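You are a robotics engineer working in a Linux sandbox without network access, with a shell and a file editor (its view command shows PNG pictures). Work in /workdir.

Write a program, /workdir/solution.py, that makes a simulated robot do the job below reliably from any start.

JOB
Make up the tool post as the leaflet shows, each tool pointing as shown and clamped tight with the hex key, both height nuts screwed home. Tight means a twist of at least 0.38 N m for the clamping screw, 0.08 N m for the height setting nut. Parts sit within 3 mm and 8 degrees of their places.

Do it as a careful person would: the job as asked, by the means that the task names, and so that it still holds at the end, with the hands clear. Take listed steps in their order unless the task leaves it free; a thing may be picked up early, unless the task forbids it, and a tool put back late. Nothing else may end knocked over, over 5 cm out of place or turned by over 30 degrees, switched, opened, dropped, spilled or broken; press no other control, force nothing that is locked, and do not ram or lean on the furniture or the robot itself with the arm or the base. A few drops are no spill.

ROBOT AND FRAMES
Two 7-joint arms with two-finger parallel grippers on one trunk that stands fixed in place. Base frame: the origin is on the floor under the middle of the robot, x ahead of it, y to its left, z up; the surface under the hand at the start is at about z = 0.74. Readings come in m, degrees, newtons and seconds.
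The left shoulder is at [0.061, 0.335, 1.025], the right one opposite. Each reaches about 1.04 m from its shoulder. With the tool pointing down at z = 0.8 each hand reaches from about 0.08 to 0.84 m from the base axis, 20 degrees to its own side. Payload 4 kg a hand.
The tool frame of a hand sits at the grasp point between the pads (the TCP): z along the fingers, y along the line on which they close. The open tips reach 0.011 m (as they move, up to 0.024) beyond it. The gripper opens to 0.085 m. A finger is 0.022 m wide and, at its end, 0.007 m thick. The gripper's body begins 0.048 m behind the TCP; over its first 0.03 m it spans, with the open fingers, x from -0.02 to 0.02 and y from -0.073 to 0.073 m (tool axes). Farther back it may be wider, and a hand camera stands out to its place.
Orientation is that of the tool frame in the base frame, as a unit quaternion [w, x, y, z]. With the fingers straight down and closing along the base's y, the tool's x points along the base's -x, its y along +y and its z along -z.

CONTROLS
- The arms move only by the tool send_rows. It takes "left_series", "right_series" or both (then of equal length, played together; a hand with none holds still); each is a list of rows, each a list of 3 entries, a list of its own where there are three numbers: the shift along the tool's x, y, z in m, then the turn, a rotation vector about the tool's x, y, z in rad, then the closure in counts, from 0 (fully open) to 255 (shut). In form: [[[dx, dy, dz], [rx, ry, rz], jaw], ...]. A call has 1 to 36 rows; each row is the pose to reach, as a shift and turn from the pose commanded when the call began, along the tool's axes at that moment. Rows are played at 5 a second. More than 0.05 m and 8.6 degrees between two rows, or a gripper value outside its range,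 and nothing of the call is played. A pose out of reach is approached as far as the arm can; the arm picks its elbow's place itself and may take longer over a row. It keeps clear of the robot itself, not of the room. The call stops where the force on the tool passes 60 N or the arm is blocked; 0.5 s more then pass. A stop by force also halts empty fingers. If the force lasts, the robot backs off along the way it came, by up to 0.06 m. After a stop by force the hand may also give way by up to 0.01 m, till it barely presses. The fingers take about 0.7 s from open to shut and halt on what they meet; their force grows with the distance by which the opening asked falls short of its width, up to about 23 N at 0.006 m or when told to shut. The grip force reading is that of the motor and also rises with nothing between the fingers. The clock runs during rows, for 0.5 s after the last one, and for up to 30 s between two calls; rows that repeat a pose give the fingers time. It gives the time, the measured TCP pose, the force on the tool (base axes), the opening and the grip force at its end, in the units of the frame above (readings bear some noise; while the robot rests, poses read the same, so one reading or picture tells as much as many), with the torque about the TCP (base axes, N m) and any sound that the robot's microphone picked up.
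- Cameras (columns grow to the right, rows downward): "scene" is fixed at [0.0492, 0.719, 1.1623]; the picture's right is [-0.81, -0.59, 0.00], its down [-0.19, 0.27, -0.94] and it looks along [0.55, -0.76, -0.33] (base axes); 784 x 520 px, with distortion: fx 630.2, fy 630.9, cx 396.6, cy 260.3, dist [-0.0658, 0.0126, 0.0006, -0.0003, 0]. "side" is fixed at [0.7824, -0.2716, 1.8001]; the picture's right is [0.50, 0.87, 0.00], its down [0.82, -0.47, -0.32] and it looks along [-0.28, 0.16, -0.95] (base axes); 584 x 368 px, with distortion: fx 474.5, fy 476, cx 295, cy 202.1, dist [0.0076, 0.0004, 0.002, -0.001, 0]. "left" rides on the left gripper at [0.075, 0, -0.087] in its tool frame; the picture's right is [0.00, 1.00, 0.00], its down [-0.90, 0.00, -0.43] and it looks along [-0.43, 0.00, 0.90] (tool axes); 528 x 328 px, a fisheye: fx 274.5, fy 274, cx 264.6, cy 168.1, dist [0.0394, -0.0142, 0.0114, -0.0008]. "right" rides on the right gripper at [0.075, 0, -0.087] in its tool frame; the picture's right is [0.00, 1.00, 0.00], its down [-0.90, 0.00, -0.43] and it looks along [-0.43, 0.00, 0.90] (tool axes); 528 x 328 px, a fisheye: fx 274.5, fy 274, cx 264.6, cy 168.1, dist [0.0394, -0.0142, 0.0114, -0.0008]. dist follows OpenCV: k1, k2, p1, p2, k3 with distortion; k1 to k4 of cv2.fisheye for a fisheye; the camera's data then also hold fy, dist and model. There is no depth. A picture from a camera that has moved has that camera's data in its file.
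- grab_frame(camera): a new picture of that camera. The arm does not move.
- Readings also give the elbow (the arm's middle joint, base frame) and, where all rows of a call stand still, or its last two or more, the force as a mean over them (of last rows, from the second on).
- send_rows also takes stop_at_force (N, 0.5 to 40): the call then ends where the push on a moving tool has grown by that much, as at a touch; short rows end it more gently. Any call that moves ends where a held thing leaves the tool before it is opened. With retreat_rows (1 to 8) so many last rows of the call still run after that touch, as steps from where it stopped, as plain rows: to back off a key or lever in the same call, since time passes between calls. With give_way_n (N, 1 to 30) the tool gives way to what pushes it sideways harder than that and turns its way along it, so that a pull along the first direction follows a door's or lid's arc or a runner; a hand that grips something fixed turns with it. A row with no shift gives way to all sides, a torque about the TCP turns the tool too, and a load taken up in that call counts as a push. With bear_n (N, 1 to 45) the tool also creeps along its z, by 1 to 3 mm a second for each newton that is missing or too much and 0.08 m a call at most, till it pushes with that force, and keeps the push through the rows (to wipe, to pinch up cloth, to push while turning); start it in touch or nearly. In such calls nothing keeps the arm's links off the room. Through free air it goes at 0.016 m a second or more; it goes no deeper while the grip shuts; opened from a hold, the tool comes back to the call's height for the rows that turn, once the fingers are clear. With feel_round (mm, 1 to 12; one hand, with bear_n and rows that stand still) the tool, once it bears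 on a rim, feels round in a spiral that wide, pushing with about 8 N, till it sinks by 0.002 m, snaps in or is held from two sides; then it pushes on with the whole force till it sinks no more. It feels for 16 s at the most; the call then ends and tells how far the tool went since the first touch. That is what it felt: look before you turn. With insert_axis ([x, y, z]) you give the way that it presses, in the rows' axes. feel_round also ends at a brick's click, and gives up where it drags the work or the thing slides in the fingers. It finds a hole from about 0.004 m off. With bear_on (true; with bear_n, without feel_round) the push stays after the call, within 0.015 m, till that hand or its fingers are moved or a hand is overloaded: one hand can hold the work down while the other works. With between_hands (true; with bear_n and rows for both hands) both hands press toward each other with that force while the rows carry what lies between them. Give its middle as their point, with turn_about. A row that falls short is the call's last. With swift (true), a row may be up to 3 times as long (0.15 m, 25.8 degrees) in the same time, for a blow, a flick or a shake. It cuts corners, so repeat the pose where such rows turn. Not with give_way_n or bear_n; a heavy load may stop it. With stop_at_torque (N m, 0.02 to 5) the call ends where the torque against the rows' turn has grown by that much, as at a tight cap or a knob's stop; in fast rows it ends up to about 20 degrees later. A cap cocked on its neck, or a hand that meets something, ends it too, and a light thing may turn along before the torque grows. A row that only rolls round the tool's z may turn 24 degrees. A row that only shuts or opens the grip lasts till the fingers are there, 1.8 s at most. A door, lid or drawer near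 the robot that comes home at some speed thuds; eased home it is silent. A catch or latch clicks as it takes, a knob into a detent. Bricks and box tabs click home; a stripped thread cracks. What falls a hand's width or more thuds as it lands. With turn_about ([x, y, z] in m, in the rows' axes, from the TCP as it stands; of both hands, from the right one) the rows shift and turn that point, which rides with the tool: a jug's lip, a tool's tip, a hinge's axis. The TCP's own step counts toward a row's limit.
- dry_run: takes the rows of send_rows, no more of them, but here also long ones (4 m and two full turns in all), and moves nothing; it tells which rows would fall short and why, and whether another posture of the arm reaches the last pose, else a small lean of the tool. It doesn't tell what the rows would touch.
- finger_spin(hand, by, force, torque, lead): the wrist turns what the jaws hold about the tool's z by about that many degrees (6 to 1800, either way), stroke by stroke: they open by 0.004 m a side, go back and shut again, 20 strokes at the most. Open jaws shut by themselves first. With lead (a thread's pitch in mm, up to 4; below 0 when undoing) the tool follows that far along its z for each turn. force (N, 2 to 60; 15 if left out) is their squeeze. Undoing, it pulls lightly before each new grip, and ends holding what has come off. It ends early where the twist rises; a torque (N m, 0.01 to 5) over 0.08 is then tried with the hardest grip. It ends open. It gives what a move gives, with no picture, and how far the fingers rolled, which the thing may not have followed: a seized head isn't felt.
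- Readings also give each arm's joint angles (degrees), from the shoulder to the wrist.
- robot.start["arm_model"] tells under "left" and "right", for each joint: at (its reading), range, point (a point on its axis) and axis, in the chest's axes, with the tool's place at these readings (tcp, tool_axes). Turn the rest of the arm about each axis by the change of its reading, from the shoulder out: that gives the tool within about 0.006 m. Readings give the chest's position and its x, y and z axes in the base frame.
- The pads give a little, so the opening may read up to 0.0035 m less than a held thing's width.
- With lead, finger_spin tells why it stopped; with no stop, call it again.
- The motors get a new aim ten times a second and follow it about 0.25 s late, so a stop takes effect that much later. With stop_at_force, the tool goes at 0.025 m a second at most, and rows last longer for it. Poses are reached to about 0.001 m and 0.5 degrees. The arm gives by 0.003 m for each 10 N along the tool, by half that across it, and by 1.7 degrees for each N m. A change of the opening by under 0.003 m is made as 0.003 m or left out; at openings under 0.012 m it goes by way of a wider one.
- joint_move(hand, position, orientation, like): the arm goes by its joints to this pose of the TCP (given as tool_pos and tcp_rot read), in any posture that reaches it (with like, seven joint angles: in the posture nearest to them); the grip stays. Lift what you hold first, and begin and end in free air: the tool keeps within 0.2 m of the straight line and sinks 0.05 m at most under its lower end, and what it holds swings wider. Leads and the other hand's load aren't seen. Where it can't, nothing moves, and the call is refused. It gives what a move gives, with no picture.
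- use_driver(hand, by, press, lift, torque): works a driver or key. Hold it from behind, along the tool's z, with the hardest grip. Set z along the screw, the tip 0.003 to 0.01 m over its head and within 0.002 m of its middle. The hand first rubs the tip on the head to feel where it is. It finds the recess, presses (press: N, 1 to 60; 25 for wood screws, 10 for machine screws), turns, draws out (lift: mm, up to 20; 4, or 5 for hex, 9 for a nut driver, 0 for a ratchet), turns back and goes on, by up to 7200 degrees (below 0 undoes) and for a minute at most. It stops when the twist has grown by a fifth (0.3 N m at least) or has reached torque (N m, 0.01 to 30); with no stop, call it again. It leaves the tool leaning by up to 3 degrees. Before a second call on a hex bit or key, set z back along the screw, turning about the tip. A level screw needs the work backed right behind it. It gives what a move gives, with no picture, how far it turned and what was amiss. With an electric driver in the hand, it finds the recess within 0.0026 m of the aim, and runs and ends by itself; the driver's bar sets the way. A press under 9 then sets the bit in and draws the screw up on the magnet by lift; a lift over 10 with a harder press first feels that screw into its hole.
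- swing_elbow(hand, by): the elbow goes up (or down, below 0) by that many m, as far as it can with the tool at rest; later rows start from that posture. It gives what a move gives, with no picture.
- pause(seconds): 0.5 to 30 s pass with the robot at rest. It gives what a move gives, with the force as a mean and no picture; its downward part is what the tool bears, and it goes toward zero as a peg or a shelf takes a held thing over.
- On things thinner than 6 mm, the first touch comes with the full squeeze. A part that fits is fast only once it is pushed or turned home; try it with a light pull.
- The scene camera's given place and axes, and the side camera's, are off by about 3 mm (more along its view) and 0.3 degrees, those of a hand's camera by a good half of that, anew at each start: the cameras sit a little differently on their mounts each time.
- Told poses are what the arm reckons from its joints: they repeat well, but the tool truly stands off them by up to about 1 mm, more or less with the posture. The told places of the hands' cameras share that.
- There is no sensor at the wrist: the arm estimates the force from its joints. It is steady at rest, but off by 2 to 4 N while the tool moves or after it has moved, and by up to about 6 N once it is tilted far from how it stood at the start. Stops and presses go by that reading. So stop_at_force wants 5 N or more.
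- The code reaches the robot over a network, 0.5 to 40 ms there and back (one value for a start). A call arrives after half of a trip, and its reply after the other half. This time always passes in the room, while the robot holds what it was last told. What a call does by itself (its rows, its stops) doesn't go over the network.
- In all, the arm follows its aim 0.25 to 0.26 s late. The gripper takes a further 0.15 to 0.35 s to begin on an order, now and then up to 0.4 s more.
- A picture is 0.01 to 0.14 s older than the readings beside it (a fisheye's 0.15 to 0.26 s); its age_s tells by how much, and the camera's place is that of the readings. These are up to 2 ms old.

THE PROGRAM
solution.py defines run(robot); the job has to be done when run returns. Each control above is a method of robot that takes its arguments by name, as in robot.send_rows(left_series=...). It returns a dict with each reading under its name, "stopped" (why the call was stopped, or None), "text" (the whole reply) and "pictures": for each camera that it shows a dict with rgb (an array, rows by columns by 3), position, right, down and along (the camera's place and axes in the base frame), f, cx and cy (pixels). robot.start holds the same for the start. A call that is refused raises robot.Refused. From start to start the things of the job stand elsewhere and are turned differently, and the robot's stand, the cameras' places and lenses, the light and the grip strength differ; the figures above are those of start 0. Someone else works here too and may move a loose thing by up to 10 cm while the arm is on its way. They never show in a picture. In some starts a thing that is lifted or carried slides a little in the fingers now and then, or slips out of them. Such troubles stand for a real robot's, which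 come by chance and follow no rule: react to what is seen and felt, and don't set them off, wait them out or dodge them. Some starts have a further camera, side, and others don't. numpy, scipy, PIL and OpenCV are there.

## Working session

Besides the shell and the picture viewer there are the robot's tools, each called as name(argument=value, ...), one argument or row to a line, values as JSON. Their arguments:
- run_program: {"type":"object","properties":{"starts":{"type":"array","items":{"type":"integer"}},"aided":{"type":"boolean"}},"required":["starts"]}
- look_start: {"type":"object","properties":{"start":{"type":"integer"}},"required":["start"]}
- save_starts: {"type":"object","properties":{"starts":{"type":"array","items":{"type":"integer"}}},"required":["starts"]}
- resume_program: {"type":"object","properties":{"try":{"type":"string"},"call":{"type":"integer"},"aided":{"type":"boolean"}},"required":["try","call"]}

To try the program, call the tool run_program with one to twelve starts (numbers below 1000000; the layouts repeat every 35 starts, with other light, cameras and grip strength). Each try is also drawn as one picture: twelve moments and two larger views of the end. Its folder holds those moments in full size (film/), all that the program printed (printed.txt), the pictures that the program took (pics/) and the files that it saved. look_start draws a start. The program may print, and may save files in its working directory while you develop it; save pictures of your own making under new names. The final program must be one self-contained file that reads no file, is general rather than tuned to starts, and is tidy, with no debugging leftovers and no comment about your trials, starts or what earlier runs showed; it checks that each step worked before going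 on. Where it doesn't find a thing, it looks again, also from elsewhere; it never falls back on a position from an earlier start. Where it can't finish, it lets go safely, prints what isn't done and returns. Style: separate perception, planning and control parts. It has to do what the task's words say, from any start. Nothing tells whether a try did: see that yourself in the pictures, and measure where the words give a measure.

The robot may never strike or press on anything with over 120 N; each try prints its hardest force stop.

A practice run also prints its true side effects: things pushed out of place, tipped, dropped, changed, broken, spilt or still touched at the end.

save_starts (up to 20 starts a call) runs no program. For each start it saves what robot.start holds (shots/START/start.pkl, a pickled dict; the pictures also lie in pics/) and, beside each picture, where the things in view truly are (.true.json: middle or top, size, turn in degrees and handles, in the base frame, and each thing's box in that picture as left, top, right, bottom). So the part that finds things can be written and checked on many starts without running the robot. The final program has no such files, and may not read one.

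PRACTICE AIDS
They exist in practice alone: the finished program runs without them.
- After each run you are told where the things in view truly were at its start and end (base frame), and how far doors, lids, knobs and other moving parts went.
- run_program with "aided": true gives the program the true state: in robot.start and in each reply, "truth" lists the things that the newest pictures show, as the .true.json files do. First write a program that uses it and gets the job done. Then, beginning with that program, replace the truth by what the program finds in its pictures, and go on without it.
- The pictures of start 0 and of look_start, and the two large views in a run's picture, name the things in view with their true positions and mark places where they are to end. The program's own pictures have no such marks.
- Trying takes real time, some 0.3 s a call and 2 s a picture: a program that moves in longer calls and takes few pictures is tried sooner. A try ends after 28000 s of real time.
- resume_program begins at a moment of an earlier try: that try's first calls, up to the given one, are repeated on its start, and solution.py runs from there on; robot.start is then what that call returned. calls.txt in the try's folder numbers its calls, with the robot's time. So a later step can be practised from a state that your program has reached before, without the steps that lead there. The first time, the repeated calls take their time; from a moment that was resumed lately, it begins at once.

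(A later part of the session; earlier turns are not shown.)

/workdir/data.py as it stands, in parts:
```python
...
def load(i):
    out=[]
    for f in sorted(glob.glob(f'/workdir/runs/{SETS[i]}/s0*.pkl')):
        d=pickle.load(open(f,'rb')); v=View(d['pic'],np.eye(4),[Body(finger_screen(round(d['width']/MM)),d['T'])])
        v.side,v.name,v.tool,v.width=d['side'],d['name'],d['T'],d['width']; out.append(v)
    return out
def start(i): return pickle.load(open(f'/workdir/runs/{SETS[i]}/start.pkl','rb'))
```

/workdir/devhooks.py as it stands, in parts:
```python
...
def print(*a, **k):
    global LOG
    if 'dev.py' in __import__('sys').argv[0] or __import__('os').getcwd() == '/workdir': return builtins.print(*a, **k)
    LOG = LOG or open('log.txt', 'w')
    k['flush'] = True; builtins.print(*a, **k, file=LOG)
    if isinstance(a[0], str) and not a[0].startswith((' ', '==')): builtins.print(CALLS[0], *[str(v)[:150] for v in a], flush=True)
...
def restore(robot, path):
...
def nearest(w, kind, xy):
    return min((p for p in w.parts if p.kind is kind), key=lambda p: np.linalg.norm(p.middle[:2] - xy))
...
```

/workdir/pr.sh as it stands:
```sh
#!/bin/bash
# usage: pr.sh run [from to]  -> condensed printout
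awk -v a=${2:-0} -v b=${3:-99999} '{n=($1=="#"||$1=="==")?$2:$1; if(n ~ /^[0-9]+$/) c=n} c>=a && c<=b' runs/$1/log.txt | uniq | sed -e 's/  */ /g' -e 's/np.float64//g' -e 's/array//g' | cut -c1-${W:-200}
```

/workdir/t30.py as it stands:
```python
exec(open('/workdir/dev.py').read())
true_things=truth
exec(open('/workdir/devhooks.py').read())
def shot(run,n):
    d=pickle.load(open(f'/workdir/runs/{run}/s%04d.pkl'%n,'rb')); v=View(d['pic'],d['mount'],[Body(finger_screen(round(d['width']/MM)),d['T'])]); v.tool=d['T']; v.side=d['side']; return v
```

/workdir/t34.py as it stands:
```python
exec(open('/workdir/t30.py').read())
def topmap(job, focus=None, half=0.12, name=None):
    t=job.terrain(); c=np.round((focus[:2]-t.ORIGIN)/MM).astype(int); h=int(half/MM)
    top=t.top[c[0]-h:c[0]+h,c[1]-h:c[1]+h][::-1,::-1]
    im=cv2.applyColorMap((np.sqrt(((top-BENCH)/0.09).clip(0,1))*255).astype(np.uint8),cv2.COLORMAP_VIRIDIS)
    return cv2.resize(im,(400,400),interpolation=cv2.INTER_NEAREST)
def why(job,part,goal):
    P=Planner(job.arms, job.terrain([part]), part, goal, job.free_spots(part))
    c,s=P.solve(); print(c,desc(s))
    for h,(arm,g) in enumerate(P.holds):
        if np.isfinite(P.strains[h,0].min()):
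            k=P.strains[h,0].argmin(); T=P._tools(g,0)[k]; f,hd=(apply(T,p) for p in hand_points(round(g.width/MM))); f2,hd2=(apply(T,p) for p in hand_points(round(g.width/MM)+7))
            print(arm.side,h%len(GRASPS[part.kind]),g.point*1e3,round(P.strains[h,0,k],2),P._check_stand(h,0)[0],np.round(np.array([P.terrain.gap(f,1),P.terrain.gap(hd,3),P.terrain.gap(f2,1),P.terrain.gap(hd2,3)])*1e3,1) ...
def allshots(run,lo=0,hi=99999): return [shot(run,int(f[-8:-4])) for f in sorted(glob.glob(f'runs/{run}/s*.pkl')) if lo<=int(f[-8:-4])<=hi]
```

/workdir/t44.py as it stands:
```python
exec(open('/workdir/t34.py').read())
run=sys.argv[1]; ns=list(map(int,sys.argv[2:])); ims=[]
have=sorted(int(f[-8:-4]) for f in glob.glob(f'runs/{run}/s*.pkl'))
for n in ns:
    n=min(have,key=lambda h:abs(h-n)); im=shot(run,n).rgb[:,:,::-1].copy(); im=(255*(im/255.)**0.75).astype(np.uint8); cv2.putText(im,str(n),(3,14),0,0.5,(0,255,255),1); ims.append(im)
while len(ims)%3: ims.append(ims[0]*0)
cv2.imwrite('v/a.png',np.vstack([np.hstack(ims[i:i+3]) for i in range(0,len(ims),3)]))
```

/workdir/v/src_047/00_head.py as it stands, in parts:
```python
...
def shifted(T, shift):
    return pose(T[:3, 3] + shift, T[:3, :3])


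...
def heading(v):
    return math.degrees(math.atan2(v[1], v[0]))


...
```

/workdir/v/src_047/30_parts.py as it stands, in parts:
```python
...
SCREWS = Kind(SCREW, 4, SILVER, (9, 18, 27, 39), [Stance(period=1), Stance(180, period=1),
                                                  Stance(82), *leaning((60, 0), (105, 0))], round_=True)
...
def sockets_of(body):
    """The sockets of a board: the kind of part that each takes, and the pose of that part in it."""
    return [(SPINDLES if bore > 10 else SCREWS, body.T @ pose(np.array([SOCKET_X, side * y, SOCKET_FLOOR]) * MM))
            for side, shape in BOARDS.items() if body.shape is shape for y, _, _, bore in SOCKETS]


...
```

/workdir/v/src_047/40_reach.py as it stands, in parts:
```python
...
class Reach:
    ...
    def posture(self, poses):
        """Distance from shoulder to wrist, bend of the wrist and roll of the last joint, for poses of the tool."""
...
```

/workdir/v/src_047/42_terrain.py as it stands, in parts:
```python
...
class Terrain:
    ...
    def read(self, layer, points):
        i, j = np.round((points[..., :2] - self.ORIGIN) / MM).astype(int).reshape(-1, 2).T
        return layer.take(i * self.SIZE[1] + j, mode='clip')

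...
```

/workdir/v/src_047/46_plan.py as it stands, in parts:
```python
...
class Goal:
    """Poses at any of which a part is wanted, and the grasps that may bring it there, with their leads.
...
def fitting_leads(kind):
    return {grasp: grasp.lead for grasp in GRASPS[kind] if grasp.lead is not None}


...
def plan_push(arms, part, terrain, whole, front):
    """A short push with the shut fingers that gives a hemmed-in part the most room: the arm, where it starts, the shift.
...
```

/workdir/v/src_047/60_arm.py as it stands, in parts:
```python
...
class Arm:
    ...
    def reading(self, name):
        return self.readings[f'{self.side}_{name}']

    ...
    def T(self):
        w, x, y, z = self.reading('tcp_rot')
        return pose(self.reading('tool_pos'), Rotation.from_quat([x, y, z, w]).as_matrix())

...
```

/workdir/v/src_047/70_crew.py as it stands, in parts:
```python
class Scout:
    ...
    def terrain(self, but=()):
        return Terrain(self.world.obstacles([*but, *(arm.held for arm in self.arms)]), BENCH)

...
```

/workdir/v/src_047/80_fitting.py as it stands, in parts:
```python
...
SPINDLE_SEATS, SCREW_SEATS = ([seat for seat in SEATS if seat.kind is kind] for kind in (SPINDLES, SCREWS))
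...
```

```bash
cd /workdir && W=210 ./pr.sh 047_start19 390 400;  W=210 ./pr.sh 047_start19 455 760 | grep -v "^ # .*force'\] \[" | grep -v " block \[" | head -150
```

```text
 390 block [ 1.05 -0.1 0. ] 0.74 
 390 gauge [ 0.15 -0.25 0.11] [-0.24 -1.12 0.12] 0.67 TRUE [-1.24 1.21 0.27] yaw -91.0 -90 tilt 1 1.2 
 # 392 631.6 send_rows ['stopped in row 4 (right hand): force'] [-0.5 -2.1 -2.4]
 392 insert [ -0.22 -60.02 75.92] 39.62 
 # 393 648.7 send_rows ['the right tool went since the first touch: [0.0072, -0.0017, -0.004]'] [ 1.4 -3.6 3.6]
 393 felt [ 7.9 -61.39 71.74] 35.44 
 # 394 650.1 send_rows ['stopped in row 4 (right hand): force'] [ 3.5 -1.9 0. ]
 # 395 651.4 send_rows ['stopped in row 4 (right hand): force'] [ 3.3 -2. -2.1]
 # 396 659.2 send_rows ['the right tool went since the first touch: [-0.0064, 0.0013, -0.0113]', 'stopped in row 10 (right hand): it sank and bears again, or is held from two sides'] [-0.2 -1.2 -5.8]
 396 felt [ -1.24 -61.34 60.04] 23.74 
 # 397 660.4 send_rows ['stopped in row 4 (right hand): force'] [-1.5 -1.1 -4.3]
 # 398 661.6 send_rows ['stopped in row 4 (right hand): force'] [-1.8 -1.4 -4. ]
fit the right holder: the holder did not go in
 400 DRIFT block [-100.4 -0. -0.4 -90. ]; left plunger [ 0.3 -1. -1. 1. ]; right plunger [-0.2 0. -0.9 0. ]; left spindle [-0.9 -1. -0.1 0. ]; right spindle [-0.1 -1. -0. 1. ]; left holder [-0.6 -1. 0.2 1. ]
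== 400 fit the right holder 2 t 663.6 wall 689 cpu 124
 400 plan holder 0.01 place r g2 tilt18
== 455 fit the left tool 1 t 752.8 wall 753 cpu 135
 474 found [('tool', ([579.54, 255.6 , 746.4 ]), (0.76))] {'screw': 1} 
 474 plan tool 8.21 pick l g21 tilt1 | put l g21 tilt0 @[0.66 0.49 0.74] | pick l g5 tilt0 | place l g5 tilt0
 481 inspect tool [ 0.3 -0.15 -0.33] 0.67 TRUE [-0.54 -0.63 -0.56] yaw 3.0 -87 tilt 0 0.0 
 481 plan tool 8.17 pick l g21 tilt0 | put l g21 tilt0 @[0.66 0.49 0.74] | pick l g5 tilt0 | place l g5 tilt0
 485 hover [-0.13 0.13 0.08] 0.68 TRUE [-0.57 -0.75 -0.61] yaw 3.0 -87 tilt 0 0.0 
 487 took 11.9 11.9 29.3 
 489 gauge [-0.03 -0.6 0.08] [-0.27 0.16 0.24] 0.58 TRUE [-0.25 -0.71 -0.03] yaw 3.0 -87 tilt 0 0.2 
 489 plan tool 7.52 put l g21 tilt0 @[0.66 0.49 0.74] | pick l g5 tilt0 | place l g5 tilt0
 493 gauge [-0.24 -0.11 -0.11] [ 0.51 -0.01 0.16] 0.59 TRUE [ 1.41 -3.46 0.27] yaw 60.0 -30 tilt 0 0.6 
 497 plan tool 2.52 pick l g5 tilt0 | place l g5 tilt0
 504 inspect tool [ 0.58 -0.13 0.02] 0.76 TRUE [ 0.89 -2.42 -0.52] yaw 60.0 -30 tilt 0 0.1 
 504 plan tool 2.52 pick l g5 tilt0 | place l g5 tilt0
 508 hover [0.75 0.45 0.08] 0.68 TRUE [ 0.4 -2.51 -0.52] yaw 60.0 -30 tilt 0 0.1 
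 510 took 11.9 11.8 28.3 
 512 gauge [ 0.12 -0.96 -0.52] [-0.04 0.9 0.29] 0.76 TRUE [ 1.07 -3.36 -0.51] yaw 59.0 -31 tilt 0 0.7 
 512 plan tool 2.51 place l g5 tilt0
 516 gauge [-0.14 -0.12 0.07] [ 0.06 -0.15 0.06] 0.7 TRUE [-0.42 -0.76 -0.52] yaw 90.0 0 tilt 1 1.1 
 518 bed 0.45 -0.0 [-0.5 -0.2 5.7] 
 523 slot 0 0.98 [-28.25 67.38 40.17] 11.9 [-1. 1.5 -1.8] 
 529 nudged [-0.07 0.06 0.26] [-0.2 1.6 -0.4] 0.0 
 534 examine [-1.65 -0.07 0.04] 0.54 TRUE [ 1.08 -0.39 0.43] yaw 90.0 -1 tilt 0 1.2 
 534 insert shows 1.0 
 535 DRIFT left tool [ 0.3 -1.3 0.5 0. ]
== 535 fit the right tool 0 t 856.1 wall 828 cpu 146
 535 plan tool 1.9 pick r g2 tilt7 | place r g2 tilt0
 544 inspect tool [ 0.46 0.62 -0.9 ] 0.72 TRUE [-0.77 0.47 0.24] yaw 94.0 3 tilt 7 6.4 
 544 plan tool 1.91 pick r g2 tilt6 | place r g2 tilt0
 548 hover [-1.03 -0.15 -0.46] 0.73 TRUE [0.22 0.55 0.74] yaw 94.0 3 tilt 7 6.4 
 550 took 11.9 11.8 28.7 
 552 gauge [ 0.12 0.18 -0.24] [-0.05 0.46 -0.11] 0.8 TRUE [-0.31 0.98 0.27] yaw 93.0 3 tilt 7 6.1 
 552 plan tool 0.52 place r g2 tilt0
 556 gauge [ 0.32 -0.39 -0.15] [0.06 0.39 0.21] 0.74 TRUE [-1.3 0.12 0.66] yaw -90.0 -180 tilt 1 0.6 
 558 bed -0.22 -1.22 [-1.7 -2.9 3.4] 
 563 slot 0 0.96 [-32.03 -67.73 40.6 ] 11.9 [-1.4 -0.8 -0.3] 
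 572 nudged [-0.49 -0.5 -0.3 ] [-1.1 0.1 -0.8] 3.8 
 576 examine [ 0.55 -1.41 -0.03] 0.7 TRUE [0.03 0.23 0.42] yaw -89.0 180 tilt 0 0.3 
 576 insert shows 1.0 
 577 DRIFT right tool [ 1.3 -0.7 0.5 1. ]
== 577 fit the near left screw 0 t 925.1 wall 873 cpu 148
 577 plan screw 0.22 pick l g1 tilt0 | place l g1 tilt0
 585 inspect screw [-1.18 -0.08 -2.27] 0.86 TRUE [ 0.58 -0.4 2.13] yaw -90.0 0 tilt 0 0.0 
 585 plan screw inf 
 591 pushed [52. 0. 0.] [49.53 0.25 0.36] 
fit the near left screw: a screw is not where it should be
== 593 fit the near left screw 1 t 947.3 wall 889 cpu 151
 612 gone nut [777.78 245.68 764.75] 
 612 gone screw [716.88 388.25 754.89] 
 612 found [('screw', ([720.05, 330.74, 763.5 ]), (0.64)), ('screw', ([757.96, 385.66, 754.7 ]), (0.56))] {'nut': 1, 'screw': 1} 
 612 plan screw 0.22 pick l g1 tilt1 | place l g1 tilt0
 619 inspect screw [-0.39 0.15 -0.63] 0.66 TRUE [ 0.34 -0.9 2.13] yaw -92.0 -3 tilt 0 0.0 
 619 plan screw 0.22 pick l g1 tilt0 | place l g1 tilt0
 623 hover [-0.17 0.55 0.03] 0.72 TRUE [ 0.51 -1.44 2.1 ] yaw -92.0 -45 tilt 0 0.0 
 625 took 12.9 13.0 29.2 
 627 slid? 0.58 0.59 
 627 gauge [-0.7 -1.36 -0.2 ] [-0.15 -0.06 0. ] 0.58 TRUE [ 0.36 -1.33 2.49] yaw -92.0 -45 tilt 1 0.2 
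 627 plan screw 0.01 place l g1 tilt0
 631 slid? 0.58 0.59 
 631 gauge [0.29 0.29 0.06] [-0.03 0.16 -0. ] 0.58 TRUE [ 1.5 -0.63 3.24] yaw -46.0 1 tilt 0 0.3 
 633 insert [-25.65 68.33 64.62] 6.12 
 # 634 1006.6 send_rows ['the left tool went since the first touch: [-0.0032, 0.0011, -0.0097]', 'stopped in row 10 (left hand): it sank and bears again, or is held from two sides'] [-0.2 0.3 0.9]
 634 felt [-28.85 69.07 54.82] -3.68 
 # 641 1074.5 finger_spin ['fingers rolled: 910.0', 'strokes: 6'] [-1.6 0.7 0.9]
 # 642 1145.5 finger_spin ['fingers rolled: 900.0', 'strokes: 6'] [-0.2 0.6 -0.2]
 # 643 1229.0 finger_spin ['fingers rolled: 692.0', 'strokes: 9'] [-1.1 1.4 -0.3]
 # 644 1310.6 finger_spin ['fingers rolled: 668.0', 'strokes: 10'] [0.1 0.8 0.5]
 650 height -0.02 [-2.2 1.8 8.4] 
 # 657 1399.6 finger_spin ['fingers rolled: 595.0', 'strokes: 10'] [-0.1 0. 0.5]
 # 658 1463.3 finger_spin ['fingers rolled: 604.0', 'strokes: 8'] [ 0.5 1.1 -0.4]
 # 659 1479.5 finger_spin ['fingers rolled: 108.0', 'strokes: 3', 'stopped: it turns too hard, or the strokes slip, at about 0.31 N m'] [-0.8 1. 0.3]
 664 height 0.19 [0. 0.2 0. ] 
 666 DRIFT left plunger [ 0.2 0. -1. 1. ]; left holder [ 0.2 0. 0.2 -1. ]; right holder [-0.2 0. 0.2 0. ]; left tool [ 0.2 -0.3 0.5 -2. ]; near left screw [ 0.2 0.6 -0.1 0. ]
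== 666 fit the far left screw 0 t 1487.2 wall 1282 cpu 162
 666 plan screw 1.7 pick l g4 tilt44 | place l g4 tilt36
 674 inspect screw [ 0.36 -0.23 -0.24] 0.47 TRUE [ 0.09 -0.81 -1.83] yaw -72.0 166 tilt 81 82.0 
 674 plan screw 1.67 pick l g4 tilt44 | place l g4 tilt36
 679 hover [-0.37 0.11 0.01] 0.55 TRUE [ 0.45 -0.92 -1.84] yaw -72.0 -14 tilt 81 82.0 
 680 missed [ 1.38 -0.35 4.25] 24.1 [ 1.9 -0.6 4.4] 
fit the far left screw: the fingers did not get hold of the screw
== 683 fit the far left screw 1 t 1514.9 wall 1298 cpu 164
 683 plan screw 1.99 pick l g5 tilt44 | place l g5 tilt36
 # 689 1526.7 send_rows ['left hand out of reach, approached as far as the arm can: row 12 (row 12: joint 7 at its end (1 is at the shoulder); short by 0.0 m and 5.0 degrees)'] [ 0.2 0.5 -0.4]
 # 690 1527.4 send_rows ['left hand out of reach, approached as far as the arm can: row 1 (row 1: joint 7 at its end (1 is at the shoulder); short by 0.001 m and 7.0 degrees)'] [ 0. -0.2 0. ]
fit the far left screw: the hand did not get to its place
== 691 fit the far left screw 2 t 1527.4 wall 1307 cpu 165
 691 plan screw 1.99 pick l g5 tilt44 | place l g5 tilt36
 # 693 1529.6 send_rows ['left hand out of reach, approached as far as the arm can: row 1 (row 1: joint 7 at its end (1 is at the shoulder); short by 0.001 m and 7.0 degrees)'] [ 0.5 0.2 -0.5]
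 # 694 1530.3 send_rows ['left hand out of reach, approached as far as the arm can: row 1 (row 1: joint 7 at its end (1 is at the shoulder); short by 0.002 m and 7.0 degrees)'] [ 0.5 0.2 -0.5]
fit the far left screw: the hand did not get to its place
== 695 fit the far left screw 3 t 1530.3 wall 1310 cpu 166
 695 plan screw 1.99 pick l g5 tilt44 | place l g5 tilt36
 # 696 1531.8 send_rows ['left hand out of reach, approached as far as the arm can: row 1 (row 1: joint 7 at its end (1 is at the shoulder); short by 0.001 m and 7.0 degrees)'] [ 0.6 0.2 -0.5]
 # 697 1532.5 send_rows ['left hand out of reach, approached as far as the arm can: row 1 (row 1: joint 7 at its end (1 is at the shoulder); short by 0.002 m and 7.0 degrees)'] [ 0.5 0.2 -0.5]
fit the far left screw: the hand did not get to its place
== 698 fit the far left screw 4 t 1532.5 wall 1312 cpu 167
 # 723 1561.5 send_rows ['left hand out of reach, approached as far as the arm can: row 5 (row 5: joint 7 at its end (1 is at the shoulder); short by 0.011 m and 2.0 degrees)'] [-0.4 0.5 -0.3]
 # 724 1562.4 send_rows ['left hand out of reach, approached as far as the arm can: row 1 (row 1: joint 7 at its end (1 is at the shoulder); short by 0.029 m and 4.0 degrees)'] [0.1 0.3 0.1]
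fit the far left screw: the hand did not get to its place
== 725 fit the far left screw 5 t 1562.4 wall 1332 cpu 170
 725 plan screw 1.99 pick l g5 tilt44 | place l g5 tilt36
 # 726 1563.9 send_rows ['left hand out of reach, approached as far as the arm can: row 1 (row 1: joint 7 at its end (1 is at the shoulder); short by 0.016 m and 7.0 degrees)'] [0. 0.3 0.2]
 # 727 1564.6 send_rows ['left hand out of reach, approached as far as the arm can: row 1 (row 1: joint 7 at its end (1 is at the shoulder); short by 0.016 m and 7.0 degrees)'] [0. 0.3 0.2]
fit the far left screw: the hand did not get to its place
== 728 take the left hand away 0 t 1564.6 wall 1334 cpu 170
 # 729 1565.6 send_rows ['left hand out of reach, approached as far as the arm can: row 1 (row 1: joint 7 at its end (1 is at the shoulder); short by 0.024 m and 4.0 degrees)'] [-0.1 -0.1 -0.6]
 # 730 1566.3 send_rows ['left hand out of reach, approached as far as the arm can: row 1 (row 1: joint 7 at its end (1 is at the shoulder); short by 0.023 m and 4.0 degrees)'] [-0.4 0.1 -1.1]
take the left hand away: the hand did not get to its place
== 731 take the left hand away 1 t 1566.3 wall 1336 cpu 171
 # 732 1567.2 send_rows ['left hand out of reach, approached as far as the arm can: row 1 (row 1: joint 6, 7 at its end (1 is at the shoulder); short by 0.021 m and 4.0 degrees)'] [-0.8 0.1 -1.1]
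 # 733 1568.2 send_rows ['left hand out of reach, approached as far as the arm can: row 1 (row 1: joint 7 at its end (1 is at the shoulder); short by 0.02 m and 4.0 degrees)'] [-1.2 0.1 -0.6]
take the left hand away: the hand did not get to its place
== 734 take the right hand away 0 t 1568.2 wall 1338 cpu 171
Not done: fit the far left screw, fit the far right screw, fit the near right screw, tighten the near left screw, tighten the far left screw, tighten the far right screw, tighten the near right screw, put the k
 # 735 1569.6 send_rows ['left hand out of reach, approached as far as the arm can: row 1 (row 1: joint 6, 7 at its end (1 is at the shoulder); short by 0.018 m and 5.0 degrees)'] [-0.7 1.1 0.5]
 # 736 1570.3 send_rows ['left hand out of reach, approached as far as the arm can: row 1 (row 1: joint 7 at its end (1 is at the shoulder); short by 0.026 m and 6.0 degrees)'] [-0.3 1.4 0.1]
 # 737 1571.4 send_rows ['left hand out of reach, approached as far as the arm can: row 1 (row 1: joint 6, 7 at its end (1 is at the shoulder); short by 0.024 m and 4.0 degrees)'] [-0.6 2.1 0.1]
 # 738 1572.1 send_rows ['left hand out of reach, approached as far as the arm can: row 1 (row 1: joint 6, 7 at its end (1 is at the shoulder); short by 0.031 m and 5.0 degrees)'] [-0.2 2.1 0.1]
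== 739 take the left hand away 0 t 1572.1 wall 1341 cpu 171
 # 740 1573.0 send_rows ['left hand out of reach, approached as far as the arm can: row 1 (row 1: joint 6, 7 at its end (1 is at the shoulder); short by 0.031 m and 5.0 degrees)'] [-0.2 2.6 -0.1]
 # 741 1573.8 send_rows ['left hand out of reach, approached as far as the arm can: row 1 (row 1: joint 6, 7 at its end (1 is at the shoulder); short by 0.021 m and 4.0 degrees)'] [ 0. 0.7 -1.1]
take the left hand away: the hand did not get to its place
== 742 take the left hand away 1 t 1573.8 wall 1343 cpu 172
 # 743 1574.7 send_rows ['left hand out of reach, approached as far as the arm can: row 1 (row 1: joint 6, 7 at its end (1 is at the shoulder); short by 0.019 m and 3.0 degrees)'] [ 0.6 0.6 -0.7]
 # 744 1575.4 send_rows ['left hand out of reach, approached as far as the arm can: row 1 (row 1: joint 6, 7 at its end (1 is at the shoulder); short by 0.028 m and 5.0 degrees)'] [ 0.1 0.7 -0.7]
take the left hand away: the hand did not get to its place
== 745 take the right hand away 0 t 1575.4 wall 1345 cpu 172
VERDICT ['left spindle unseen', 'right spindle unseen', 'left holder unseen', 'right holder unseen', 'left tool unseen', 'right tool unseen', 'near left screw unseen', 'far left screw unseen', 'far right screw 
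```

```bash
cd /workdir && cat > t62.py <<'EOF'
exec(open('/workdir/t34.py').read())
for c in ('c0666','c0683','c0691','c0698','c0725'):
    job=restore(None,'047_start19/'+c); a=job.arms[0]
    print(c,a.reading('joint angles'),a.reading('elbow'),a.T[:3,3],a.T[:3,2],np.round(a.reach.posture(a.T),2),a.roll)
import pickle
s=pickle.load(open(glob.glob('shots/*/start.pkl')[0],'rb'))
print(s['arm_model']['left']['range'])
EOF
python3 t62.py; sed -n 683,692p runs/047_start19/calls.txt 2>/dev/null; ls runs/047_start19 | grep -v "^[sco][0-9]"; grep -c "out of reach" runs/04[17]_start*/log.txt
```

```text
c0666 [13.3, 49.1, -9.0, 66.7, 7.4, 64.8, 22.5] [0.3699, 0.2619, 1.3011] [0.63 0.15 0.86] [-0. -0. -1.] [ 0.62 64.73 26.83] 22.5
c0683 [-44.1, 63.1, -52.3, 98.2, -61.1, -17.1, -70.3] [0.322, 0.5951, 1.2199] [0.74 0.39 0.82] [ 0.68 -0.18 -0.71] [  0.48  21.77 -41.96] -70.3
c0691 [-18.6, 78.8, -84.4, 45.7, -91.9, -93.1, 175.7] [0.4462, 0.472, 1.113] [0.75 0.38 0.83] [ 0.09  0.15 -0.98] [ 0.68 67.98 18.32] 175.7
c0698 [-18.5, 79.9, -88.9, 45.4, -87.9, -95.6, 175.8] [0.4481, 0.472, 1.105] [0.75 0.38 0.84] [ 0.09  0.15 -0.98] [ 0.68 68.64 18.36] 175.8
c0725 [-52.9, 82.5, -118.1, 79.5, -85.1, -106.2, 175.1] [0.2989, 0.6713, 1.086] [0.61 0.54 0.94] [ 0.25  0.01 -0.97] [ 0.56 51.68 47.78] 175.1
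[[-175.0, 175.0], [-126.0, 126.0], [-175.0, 175.0], [2.0, 145.0], [-175.0, 175.0], [-117.0, 117.0], [-175.0, 175.0]]
683 1514.9 s grab_frame
684 1516.5 s send_rows
685 1521.4 s send_rows
686 1522.6 s send_rows
687 1522.6 s grab_frame
688 1523.6 s send_rows
689 1526.7 s send_rows
690 1527.4 s send_rows
691 1527.4 s grab_frame
692 1528.9 s send_rows
calls.txt
film
film.png
log.txt
pics
printed.txt
solution.py
runs/041_start1/log.txt:0
runs/041_start2/log.txt:0
runs/041_start3/log.txt:0
runs/041_start4/log.txt:0
runs/041_start5/log.txt:0
runs/041_start6/log.txt:0
runs/041_start7/log.txt:0
runs/047_start13/log.txt:0
runs/047_start17/log.txt:1
runs/047_start18/log.txt:0
runs/047_start19/log.txt:22
runs/047_start20/log.txt:0
runs/047_start8/log.txt:0
runs/047_start9/log.txt:0
```

```bash
cd /workdir && tail -30 runs/047_start19/printed.txt | cut -c1-250; cat > t62.py <<'EOF'
exec(open('/workdir/t34.py').read())
ims=[]
for c in ('c0073','c0439','c0577','c0666'):
    job=restore(None,'047_start19/'+c); w=job.world
    print(c,[(b.T[:3,3].round(4),round(heading(b.T[:3,0]),1),round(b.match,2)) for b in w.fixtures])
    print('  ',[(p.kind.name,(p.middle*1e3).round(1)) for p in w.parts if p.kind is SCREWS],[T[:3,3].round(4) for k,T in sockets_of(w.fixtures[0])])
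    ims.append(topmap(job,np.array([0.68,0.25]),0.25))
cv2.imwrite('v/b.png',np.hstack(ims))
EOF
python3 t62.py; python3 t44.py 047_start19 447 585 612
```

```text
260 fit the left holder: a holder is not where it should be
326 fit the right holder: a holder is not where it should be
399 fit the right holder: the holder did not go in
454 fit the left tool: a tool is not where it should be
592 fit the near left screw: a screw is not where it should be
682 fit the far left screw: the fingers did not get hold of the screw
690 fit the far left screw: the hand did not get to its place
694 fit the far left screw: the hand did not get to its place
697 fit the far left screw: the hand did not get to its place
724 fit the far left screw: the hand did not get to its place
727 fit the far left screw: the hand did not get to its place
730 take the left hand away: the hand did not get to its place
733 take the left hand away: the hand did not get to its place
734 Not done: fit the far left screw, fit the far right screw, fit the near right screw, tighten the near left screw, tighten the far left screw, tighten 
741 take the left hand away: the hand did not get to its place
744 take the left hand away: the hand did not get to its place
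745 VERDICT ['left spindle unseen', 'right spindle unseen', 'left holder unseen', 'right holder unseen', 'left tool unseen', 'right tool unseen', 'near left screw wall 1345
c0073 [(array([0.71, 0.33, 0.74]), 0.0, np.float64(0.82)), (array([ 0.71, -0.16,  0.74]), -1.7, np.float64(0.76)), (array([0.58, 0.08, 0.74]), 90.1, np.float64(0.75))]
   [('screw', array([680.6, 330.5, 765.1])), ('screw', array([ 685.1, -160.3,  765.8])), ('screw', array([716.9, 388.2, 754.9]))] [array([0.68, 0.28, 0.75]), array([0.68, 0.33, 0.75]), array([0.68, 0.38, 0.75])]
c0439 [(array([0.71, 0.33, 0.74]), 0.0, np.float64(0.82)), (array([ 0.71, -0.16,  0.74]), -1.7, np.float64(0.81)), (array([0.54, 0.08, 0.74]), 90.0, np.float64(0.81))]
   [('screw', array([680.6, 330.5, 765.1])), ('screw', array([ 685.1, -160.3,  765.8])), ('screw', array([716.9, 388.2, 754.9]))] [array([0.68, 0.28, 0.75]), array([0.68, 0.33, 0.75]), array([0.68, 0.38, 0.75])]
c0577 [(array([0.71, 0.33, 0.74]), 0.0, np.float64(0.81)), (array([ 0.71, -0.16,  0.74]), -1.7, np.float64(0.81)), (array([0.54, 0.08, 0.74]), 90.0, np.float64(0.81))]
   [('screw', array([680.6, 330.5, 765.1])), ('screw', array([ 685.1, -160.3,  765.8])), ('screw', array([716.9, 388.2, 754.9]))] [array([0.68, 0.28, 0.75]), array([0.68, 0.33, 0.75]), array([0.68, 0.38, 0.75])]
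c0666 [(array([0.7 , 0.33, 0.74]), -1.8, np.float64(0.28)), (array([ 0.71, -0.16,  0.74]), -1.7, np.float64(0.81)), (array([0.54, 0.08, 0.74]), 90.0, np.float64(0.81))]
   [('screw', array([ 685.1, -160.3,  765.8])), ('screw', array([630.2, 147.9, 806.4])), ('screw', array([758. , 385.7, 754.7]))] [array([0.68, 0.28, 0.75]), array([0.68, 0.33, 0.75]), array([0.68, 0.38, 0.75])]
```

View /workdir/v/b.png

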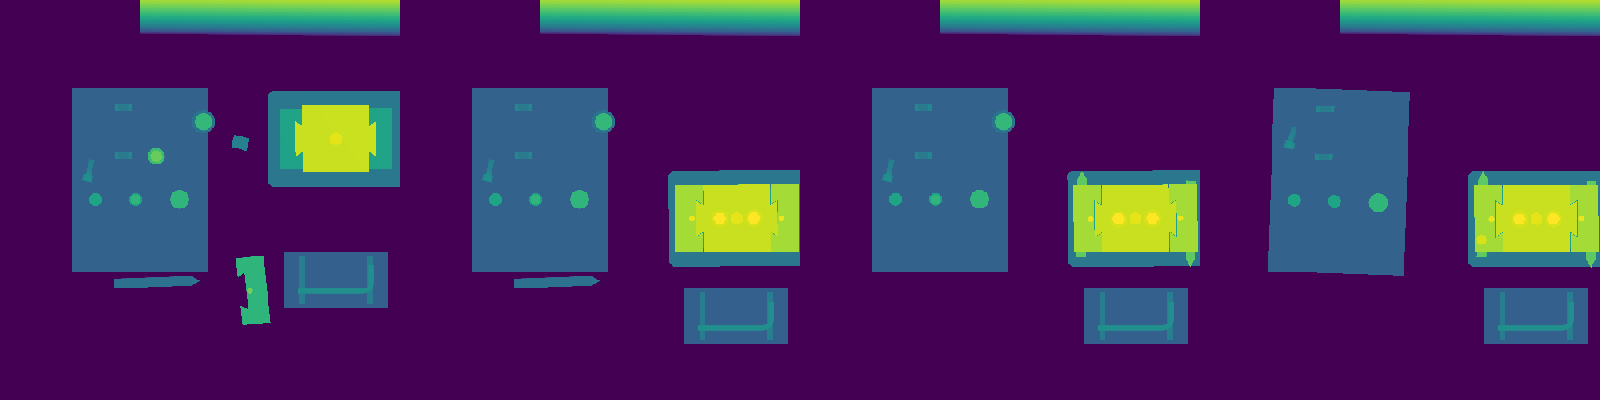

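View /workdir/v/a.png

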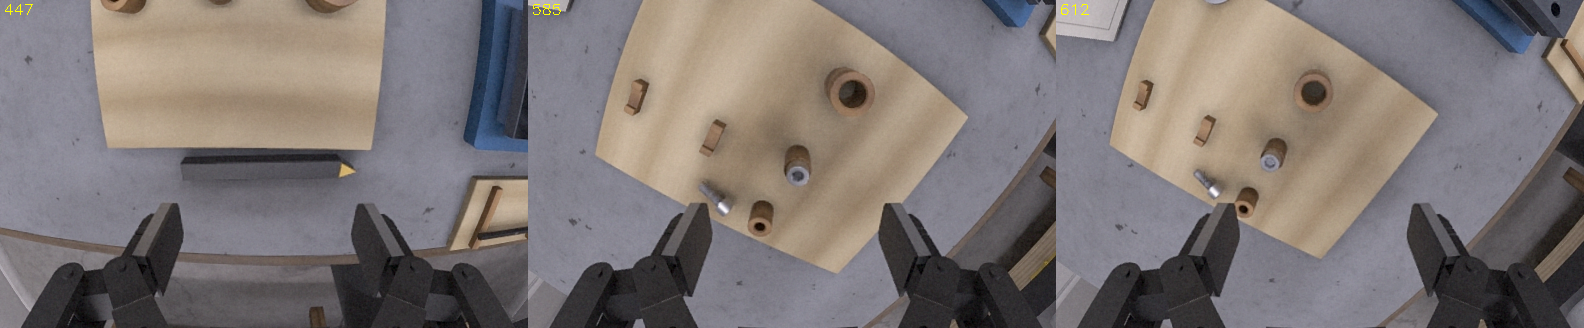

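```bash
cd /workdir && W=230 ./pr.sh 047_start20 0 80 | head; W=230 ./pr.sh 047_start20 395 720 | grep -v "^ # .*force'\] \[" | grep -v " block \[" | head -110
```

```text
== 0 find the things 0 t 0.0 wall 0 cpu 1
 75 survey {} 3 [ 655.35 -119.91 738.95] 
 76 DRIFT block [ -0.3 -0.1 1.1 -90. ]
== 76 draw the block within reach 0 t 95.8 wall 247 cpu 61
== 77 fit the left plunger 0 t 95.8 wall 248 cpu 61
 77 plan plunger 8.5 pick r g23 tilt26 | put r g23 tilt25 @[ 0.55 -0.02 0.74] | pick r g0 tilt0 | place r g0 tilt0
 395 slot 0 0.43 [-27.41 67.19 40.03] 12.1 [ 0.5 0.3 -1.3] 
 402 nudged [-0.43 -0.6 0.47] [-0.6 -1.3 -0.1] 0.0 
 407 examine [-0.86 1.64 0.06] 0.61 TRUE [ 0.68 -0.54 1.57] yaw 92.0 0 tilt 0 1.1 
 407 insert shows 1.0 
 412 nudged [-0.77 0.09 -1.14] [ 0.5 -1.4 -1.2] 0.0 
 417 examine [-0.1 2.07 0.04] 0.65 TRUE [ 0.77 -1.05 1.6 ] yaw 92.0 -1 tilt 0 1.3 
 417 insert shows 1.0 
 418 DRIFT left tool [1. 0.7 0.6 2. ]
== 418 fit the right tool 0 t 635.0 wall 632 cpu 107
 418 plan tool 1.02 pick r g2 tilt8 | place r g2 tilt0
 426 inspect tool [-0.24 -0.28 -0.97] 0.71 TRUE [-2.78 2. 0.99] yaw -157.0 113 tilt 9 9.8 
 426 plan tool 1.0 pick r g2 tilt9 | place r g2 tilt0
 430 hover [-0.97 -0.09 -0.17] 0.73 TRUE [-2.51 2.33 0.76] yaw -157.0 114 tilt 9 9.0 
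 432 took 12.1 11.8 26.0 
 434 gauge [-0.04 -0.28 -0.14] [-0.01 0.27 0.41] 0.81 TRUE [-1.92 1.89 0.2 ] yaw -157.0 113 tilt 9 8.8 
 434 plan tool 0.51 place r g2 tilt0
 438 gauge [ 0.1 0.22 -0.43] [ 0.02 0.87 -0.04] 0.8 TRUE [-0.22 0.41 -0.2 ] yaw -90.0 180 tilt 1 1.1 
 441 bed 1.06 0.64 [ 1.1 -2.4 6.2] 
 446 slot 0 0.83 [-34.36 -67.02 40.06] 12.1 [-0.2 -0.3 -0.9] 
 452 nudged [-0.93 0.23 0.04] [-1.1 -1. -0.4] 4.8 
 456 examine [-1.64 -0.93 -0.01] 0.73 TRUE [0.08 0.75 1.5 ] yaw -89.0 179 tilt 0 0.6 
 456 insert shows 1.0 
 460 nudged [0.77 0.31 0.54] [-0.3 0.4 -0.1] 4.4 
 464 examine [ 1.98 -0.65 -0.03] 0.66 TRUE [0.57 0.52 1.65] yaw -89.0 180 tilt 0 0.3 
 464 insert shows 1.0 
 465 DRIFT right tool [2.9 0.2 0.4 1. ]
== 465 fit the near left screw 0 t 696.0 wall 676 cpu 111
 465 plan screw 8.99 pick l g18 tilt0 | put l g18 tilt0 @[ 0.56 -0.01 0.74] | pick l g4 tilt45 | place l g4 tilt37
 474 inspect screw [0.38 0.27 0.47] 0.36 TRUE [-1.1 -1.75 -1.85] yaw -64.0 174 tilt 81 82.0 
 474 plan screw 8.97 pick l g18 tilt0 | put l g18 tilt0 @[ 0.56 -0.01 0.74] | pick l g4 tilt45 | place l g4 tilt37
 478 hover [ 0.14 -1.4 -0.01] 0.45 TRUE [-1.08 -0.63 -1.85] yaw -64.0 -5 tilt 81 82.0 
 480 took 28.1 28.3 26.0 
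 482 gauge [-0.96 -1.5 -0.27] [ 0.78 -0.16 -1.96] 0.65 TRUE [-0.78 -1.6 -0.98] yaw -92.0 -3 tilt 88 82.8 
 482 plan screw 5.94 put l g18 tilt0 @[ 0.56 -0.01 0.74] | pick l g4 tilt45 | place l g4 tilt37
 486 slid? 0.62 0.62 
 486 gauge [ 0.19 -0.39 0.06] [0.48 0.01 0.33] 0.62 TRUE [ 0.72 0.7 -0.79] yaw -50.0 31 tilt 87 82.3 
 490 plan screw 0.94 pick l g4 tilt45 | place l g4 tilt37
 497 inspect screw [0.88 0.64 0.01] 0.36 TRUE [-0.14 -0.42 -1.85] yaw -30.0 31 tilt 81 82.0 
 497 plan screw 0.94 pick l g4 tilt45 | place l g4 tilt37
 501 hover [ 0.4 -0.44 0. ] 0.43 TRUE [-0.68 0.26 -1.85] yaw -30.0 30 tilt 81 82.0 
 503 took 12.8 13.0 25.8 
 505 slid? 0.6 0.61 
 505 gauge [ 0.27 -0.35 0.11] [-0.04 0.17 -0.04] 0.6 TRUE [-0.65 0.91 -1.7 ] yaw -30.0 30 tilt 81 81.8 
 505 plan screw 0.01 place l g4 tilt37
 509 gauge [-0.69 -0.41 -0.4 ] [ 0.01 -0.13 0.01] 0.76 TRUE [-0.78 -0.74 1.59] yaw 75.0 90 tilt 2 0.2 
 511 insert [-26.5 68.25 59.61] 1.11 
 # 520 843.8 finger_spin ['fingers rolled: 960.0', 'strokes: 6'] [-0.2 0.2 0.5]
 # 521 914.2 finger_spin ['fingers rolled: 900.0', 'strokes: 6'] [-0.1 -0.3 -0.1]
 # 522 969.6 finger_spin ['fingers rolled: 335.0', 'strokes: 7', 'stopped: it turns too hard, or the strokes slip, at about 0.21 N m'] [-0.3 -1.2 -0.2]
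 527 height -0.31 [-2.7 -2.5 7.3] 
 529 DRIFT left holder [0.1 0.9 0.3 0. ]; near left screw [ 0.1 0.4 -0.1 0. ]
== 529 fit the far left screw 0 t 977.4 wall 892 cpu 119
 529 plan screw inf 
 539 inspect screw [ 0.34 -1.16 -0.3 ] 0.32 TRUE [-0.95 0.79 -1.83] yaw -113.0 -7 tilt 81 82.0 
 539 plan screw inf 
fit the far left screw: a screw is not where it should be
== 540 fit the far left screw 1 t 992.0 wall 907 cpu 122
 559 found [('screw', ([585.34, 211.39, 744.92]), (0.48))] {} 
 559 plan screw inf 
 566 inspect screw [ 0.04 -0.64 0.54] 0.42 TRUE [-0.7 -2.15 -1.83] yaw -113.0 12 tilt 81 82.0 
 566 plan screw inf 
fit the far left screw: a screw is not where it should be
== 567 fit the far left screw 2 t 1022.4 wall 937 cpu 129
 586 found [('screw', ([585.42, 211.47, 745.21]), (0.46))] {} 
 586 plan screw inf 
 593 inspect screw [ 0.08 -0.39 0.25] 0.44 TRUE [-0.78 -2.4 -1.83] yaw -113.0 6 tilt 81 82.0 
 593 plan screw inf 
fit the far left screw: a screw is not where it should be
== 594 fit the far left screw 3 t 1053.1 wall 966 cpu 136
 613 found [('screw', ([585.21, 211.59, 745.31]), (0.49))] {} 
 613 plan screw inf 
 620 inspect screw [ 0.14 -0.37 0.17] 0.43 TRUE [-0.64 -2.62 -1.85] yaw -113.0 7 tilt 81 82.0 
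 620 plan screw inf 
fit the far left screw: a screw is not where it should be
== 621 fit the far left screw 4 t 1083.1 wall 996 cpu 144
 640 found [('screw', ([585.15, 211.68, 745.17]), (0.46))] {} 
 640 plan screw inf 
 647 inspect screw [ 0.4 -0.56 0.29] 0.44 TRUE [-0.83 -2.47 -1.83] yaw -113.0 1 tilt 81 82.0 
 647 plan screw inf 
fit the far left screw: a screw is not where it should be
== 648 fit the far left screw 5 t 1113.1 wall 1025 cpu 152
 667 found [('screw', ([584.98, 211.4 , 744.57]), (0.47))] {} 
 667 plan screw inf 
 674 inspect screw [0.15 0.24 0.91] 0.41 TRUE [-0.4 -2.9 -1.85] yaw -113.0 2 tilt 81 82.0 
 674 plan screw inf 
 680 pushed [24. 0. 0.] [20.73 0.24 0.08] 
fit the far left screw: a screw is not where it should be
== 682 take the left hand away 0 t 1157.5 wall 1061 cpu 159
== 686 take the right hand away 0 t 1164.6 wall 1066 cpu 159
Not done: fit the far left screw, fit the far right screw, fit the near right screw, tighten the near left screw, tighten the far left screw, tighten the far right screw, tighten the near right screw, put the key back, fit the lef
== 695 take the left hand away 0 t 1183.2 wall 1077 cpu 160
== 696 take the right hand away 0 t 1183.2 wall 1078 cpu 160
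VERDICT ['right tool [2.9 0.2 0.4] turn 0 tilt 0', 'far left screw [-51.9 0.4 -0.1] turn 0 tilt 0', 'far right screw [-51.9 137.4 -0.1] turn 0 tilt 0', 'near right screw [ 0.1 137.4 -0.1] turn 0 tilt 0', 'left nut [ 11.3 236. -67.
```

```bash
cd /workdir && cat > t62.py <<'EOF'
exec(open('/workdir/t34.py').read())
job=restore(None,'047_start20/c0594'); w=job.world
part=nearest(w,SCREWS,np.array([0.585,0.211]))
print(part.T.round(3)); print([(p.kind.name,(p.middle*1e3).round()) for p in w.parts if not p.seat], w.front)
seat=SCREW_SEATS[1]; block=w.block.T
goal=Goal([shifted(block@T,0.0085*Z) for T in seat.poses], fitting_leads(SCREWS), 0.017*Z)
why(job,part,goal)
cv2.imwrite('v/b.png',np.hstack([topmap(job,part.middle,0.25),topmap(job,part.middle,0.05),cv2.imread('runs/047_start20/o0593_inspect.jpg')]))
print(plan_push(job.arms, part, job.terrain([part]), job.terrain(), w.front))
EOF
python3 t62.py; python3 t44.py 047_start20 590 593 677
```

```text
[[ 0.14 -0.14  0.98  0.57]
 [ 0.01  0.99  0.13  0.21]
 [-0.99 -0.    0.14  0.74]
 [ 0.    0.    0.    1.  ]]
[('screw', array([ 604., -356.,  765.])), ('key', array([ 477., -128.,  759.])), ('nut', array([ 513., -521.,  756.])), ('nut', array([667., 173., 764.])), ('screw', array([ 584., -431.,  754.])), ('screw', array([586., 211., 745.]))] 0.3978483820145225
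inf 
left 6 [ 0.  0. 24.] 0.41 inf [-7.5 16.1 -7.3 15.5]
left 7 [ 0.  0. 24.] 1.28 inf [-7.5 15.8 -7.3 15.1]
left 8 [ 0.  0. 24.] 0.0 inf [-7.5 11.4 -7.3  9.8]
left 9 [ 0.  0. 24.] 0.87 inf [-7.5 13.2 -7.3 12.5]
left 10 [ 0.  0. 24.] 0.0 inf [-7.3  6.  -7.2  5.3]
left 11 [ 0.  0. 24.] 0.72 inf [-7.3  7.9 -7.2  7.1]
left 14 [0. 0. 8.] 1.15 inf [-12.9  -7.7 -17.3  -9.5]
left 15 [0. 0. 8.] 1.0 inf [-8.   8.1 -8.   8.1]
left 16 [0. 0. 8.] 0.0 inf [-7.3  7.2 -7.3  7.3]
left 17 [0. 0. 8.] 0.71 inf [-7.3  7.2 -7.3  7.3]
left 18 [ 0.  0. 14.] 0.0 inf [-7.5 26.5 -6.8 27.2]
left 19 [ 0.  0. 14.] 0.0 inf [-7.5 26.5 -6.8 27.2]
right 10 [ 0.  0. 24.] 1.05 inf [-13.5 -11.8 -18.9 -12.5]
right 14 [0. 0. 8.] 0.11 inf [-8.  11.8 -8.  11.8]
right 15 [0. 0. 8.] 0.09 inf [-8.   8.1 -8.   8.1]
right 16 [0. 0. 8.] 0.99 inf [-12.4 -11.7 -16.3 -13.4]
right 18 [ 0.  0. 14.] 0.04 inf [-12.7   3.8 -12.2  15.2]
right 19 [ 0.  0. 14.] 0.04 inf [-12.7  -0.7 -12.2   6.8]
None
```

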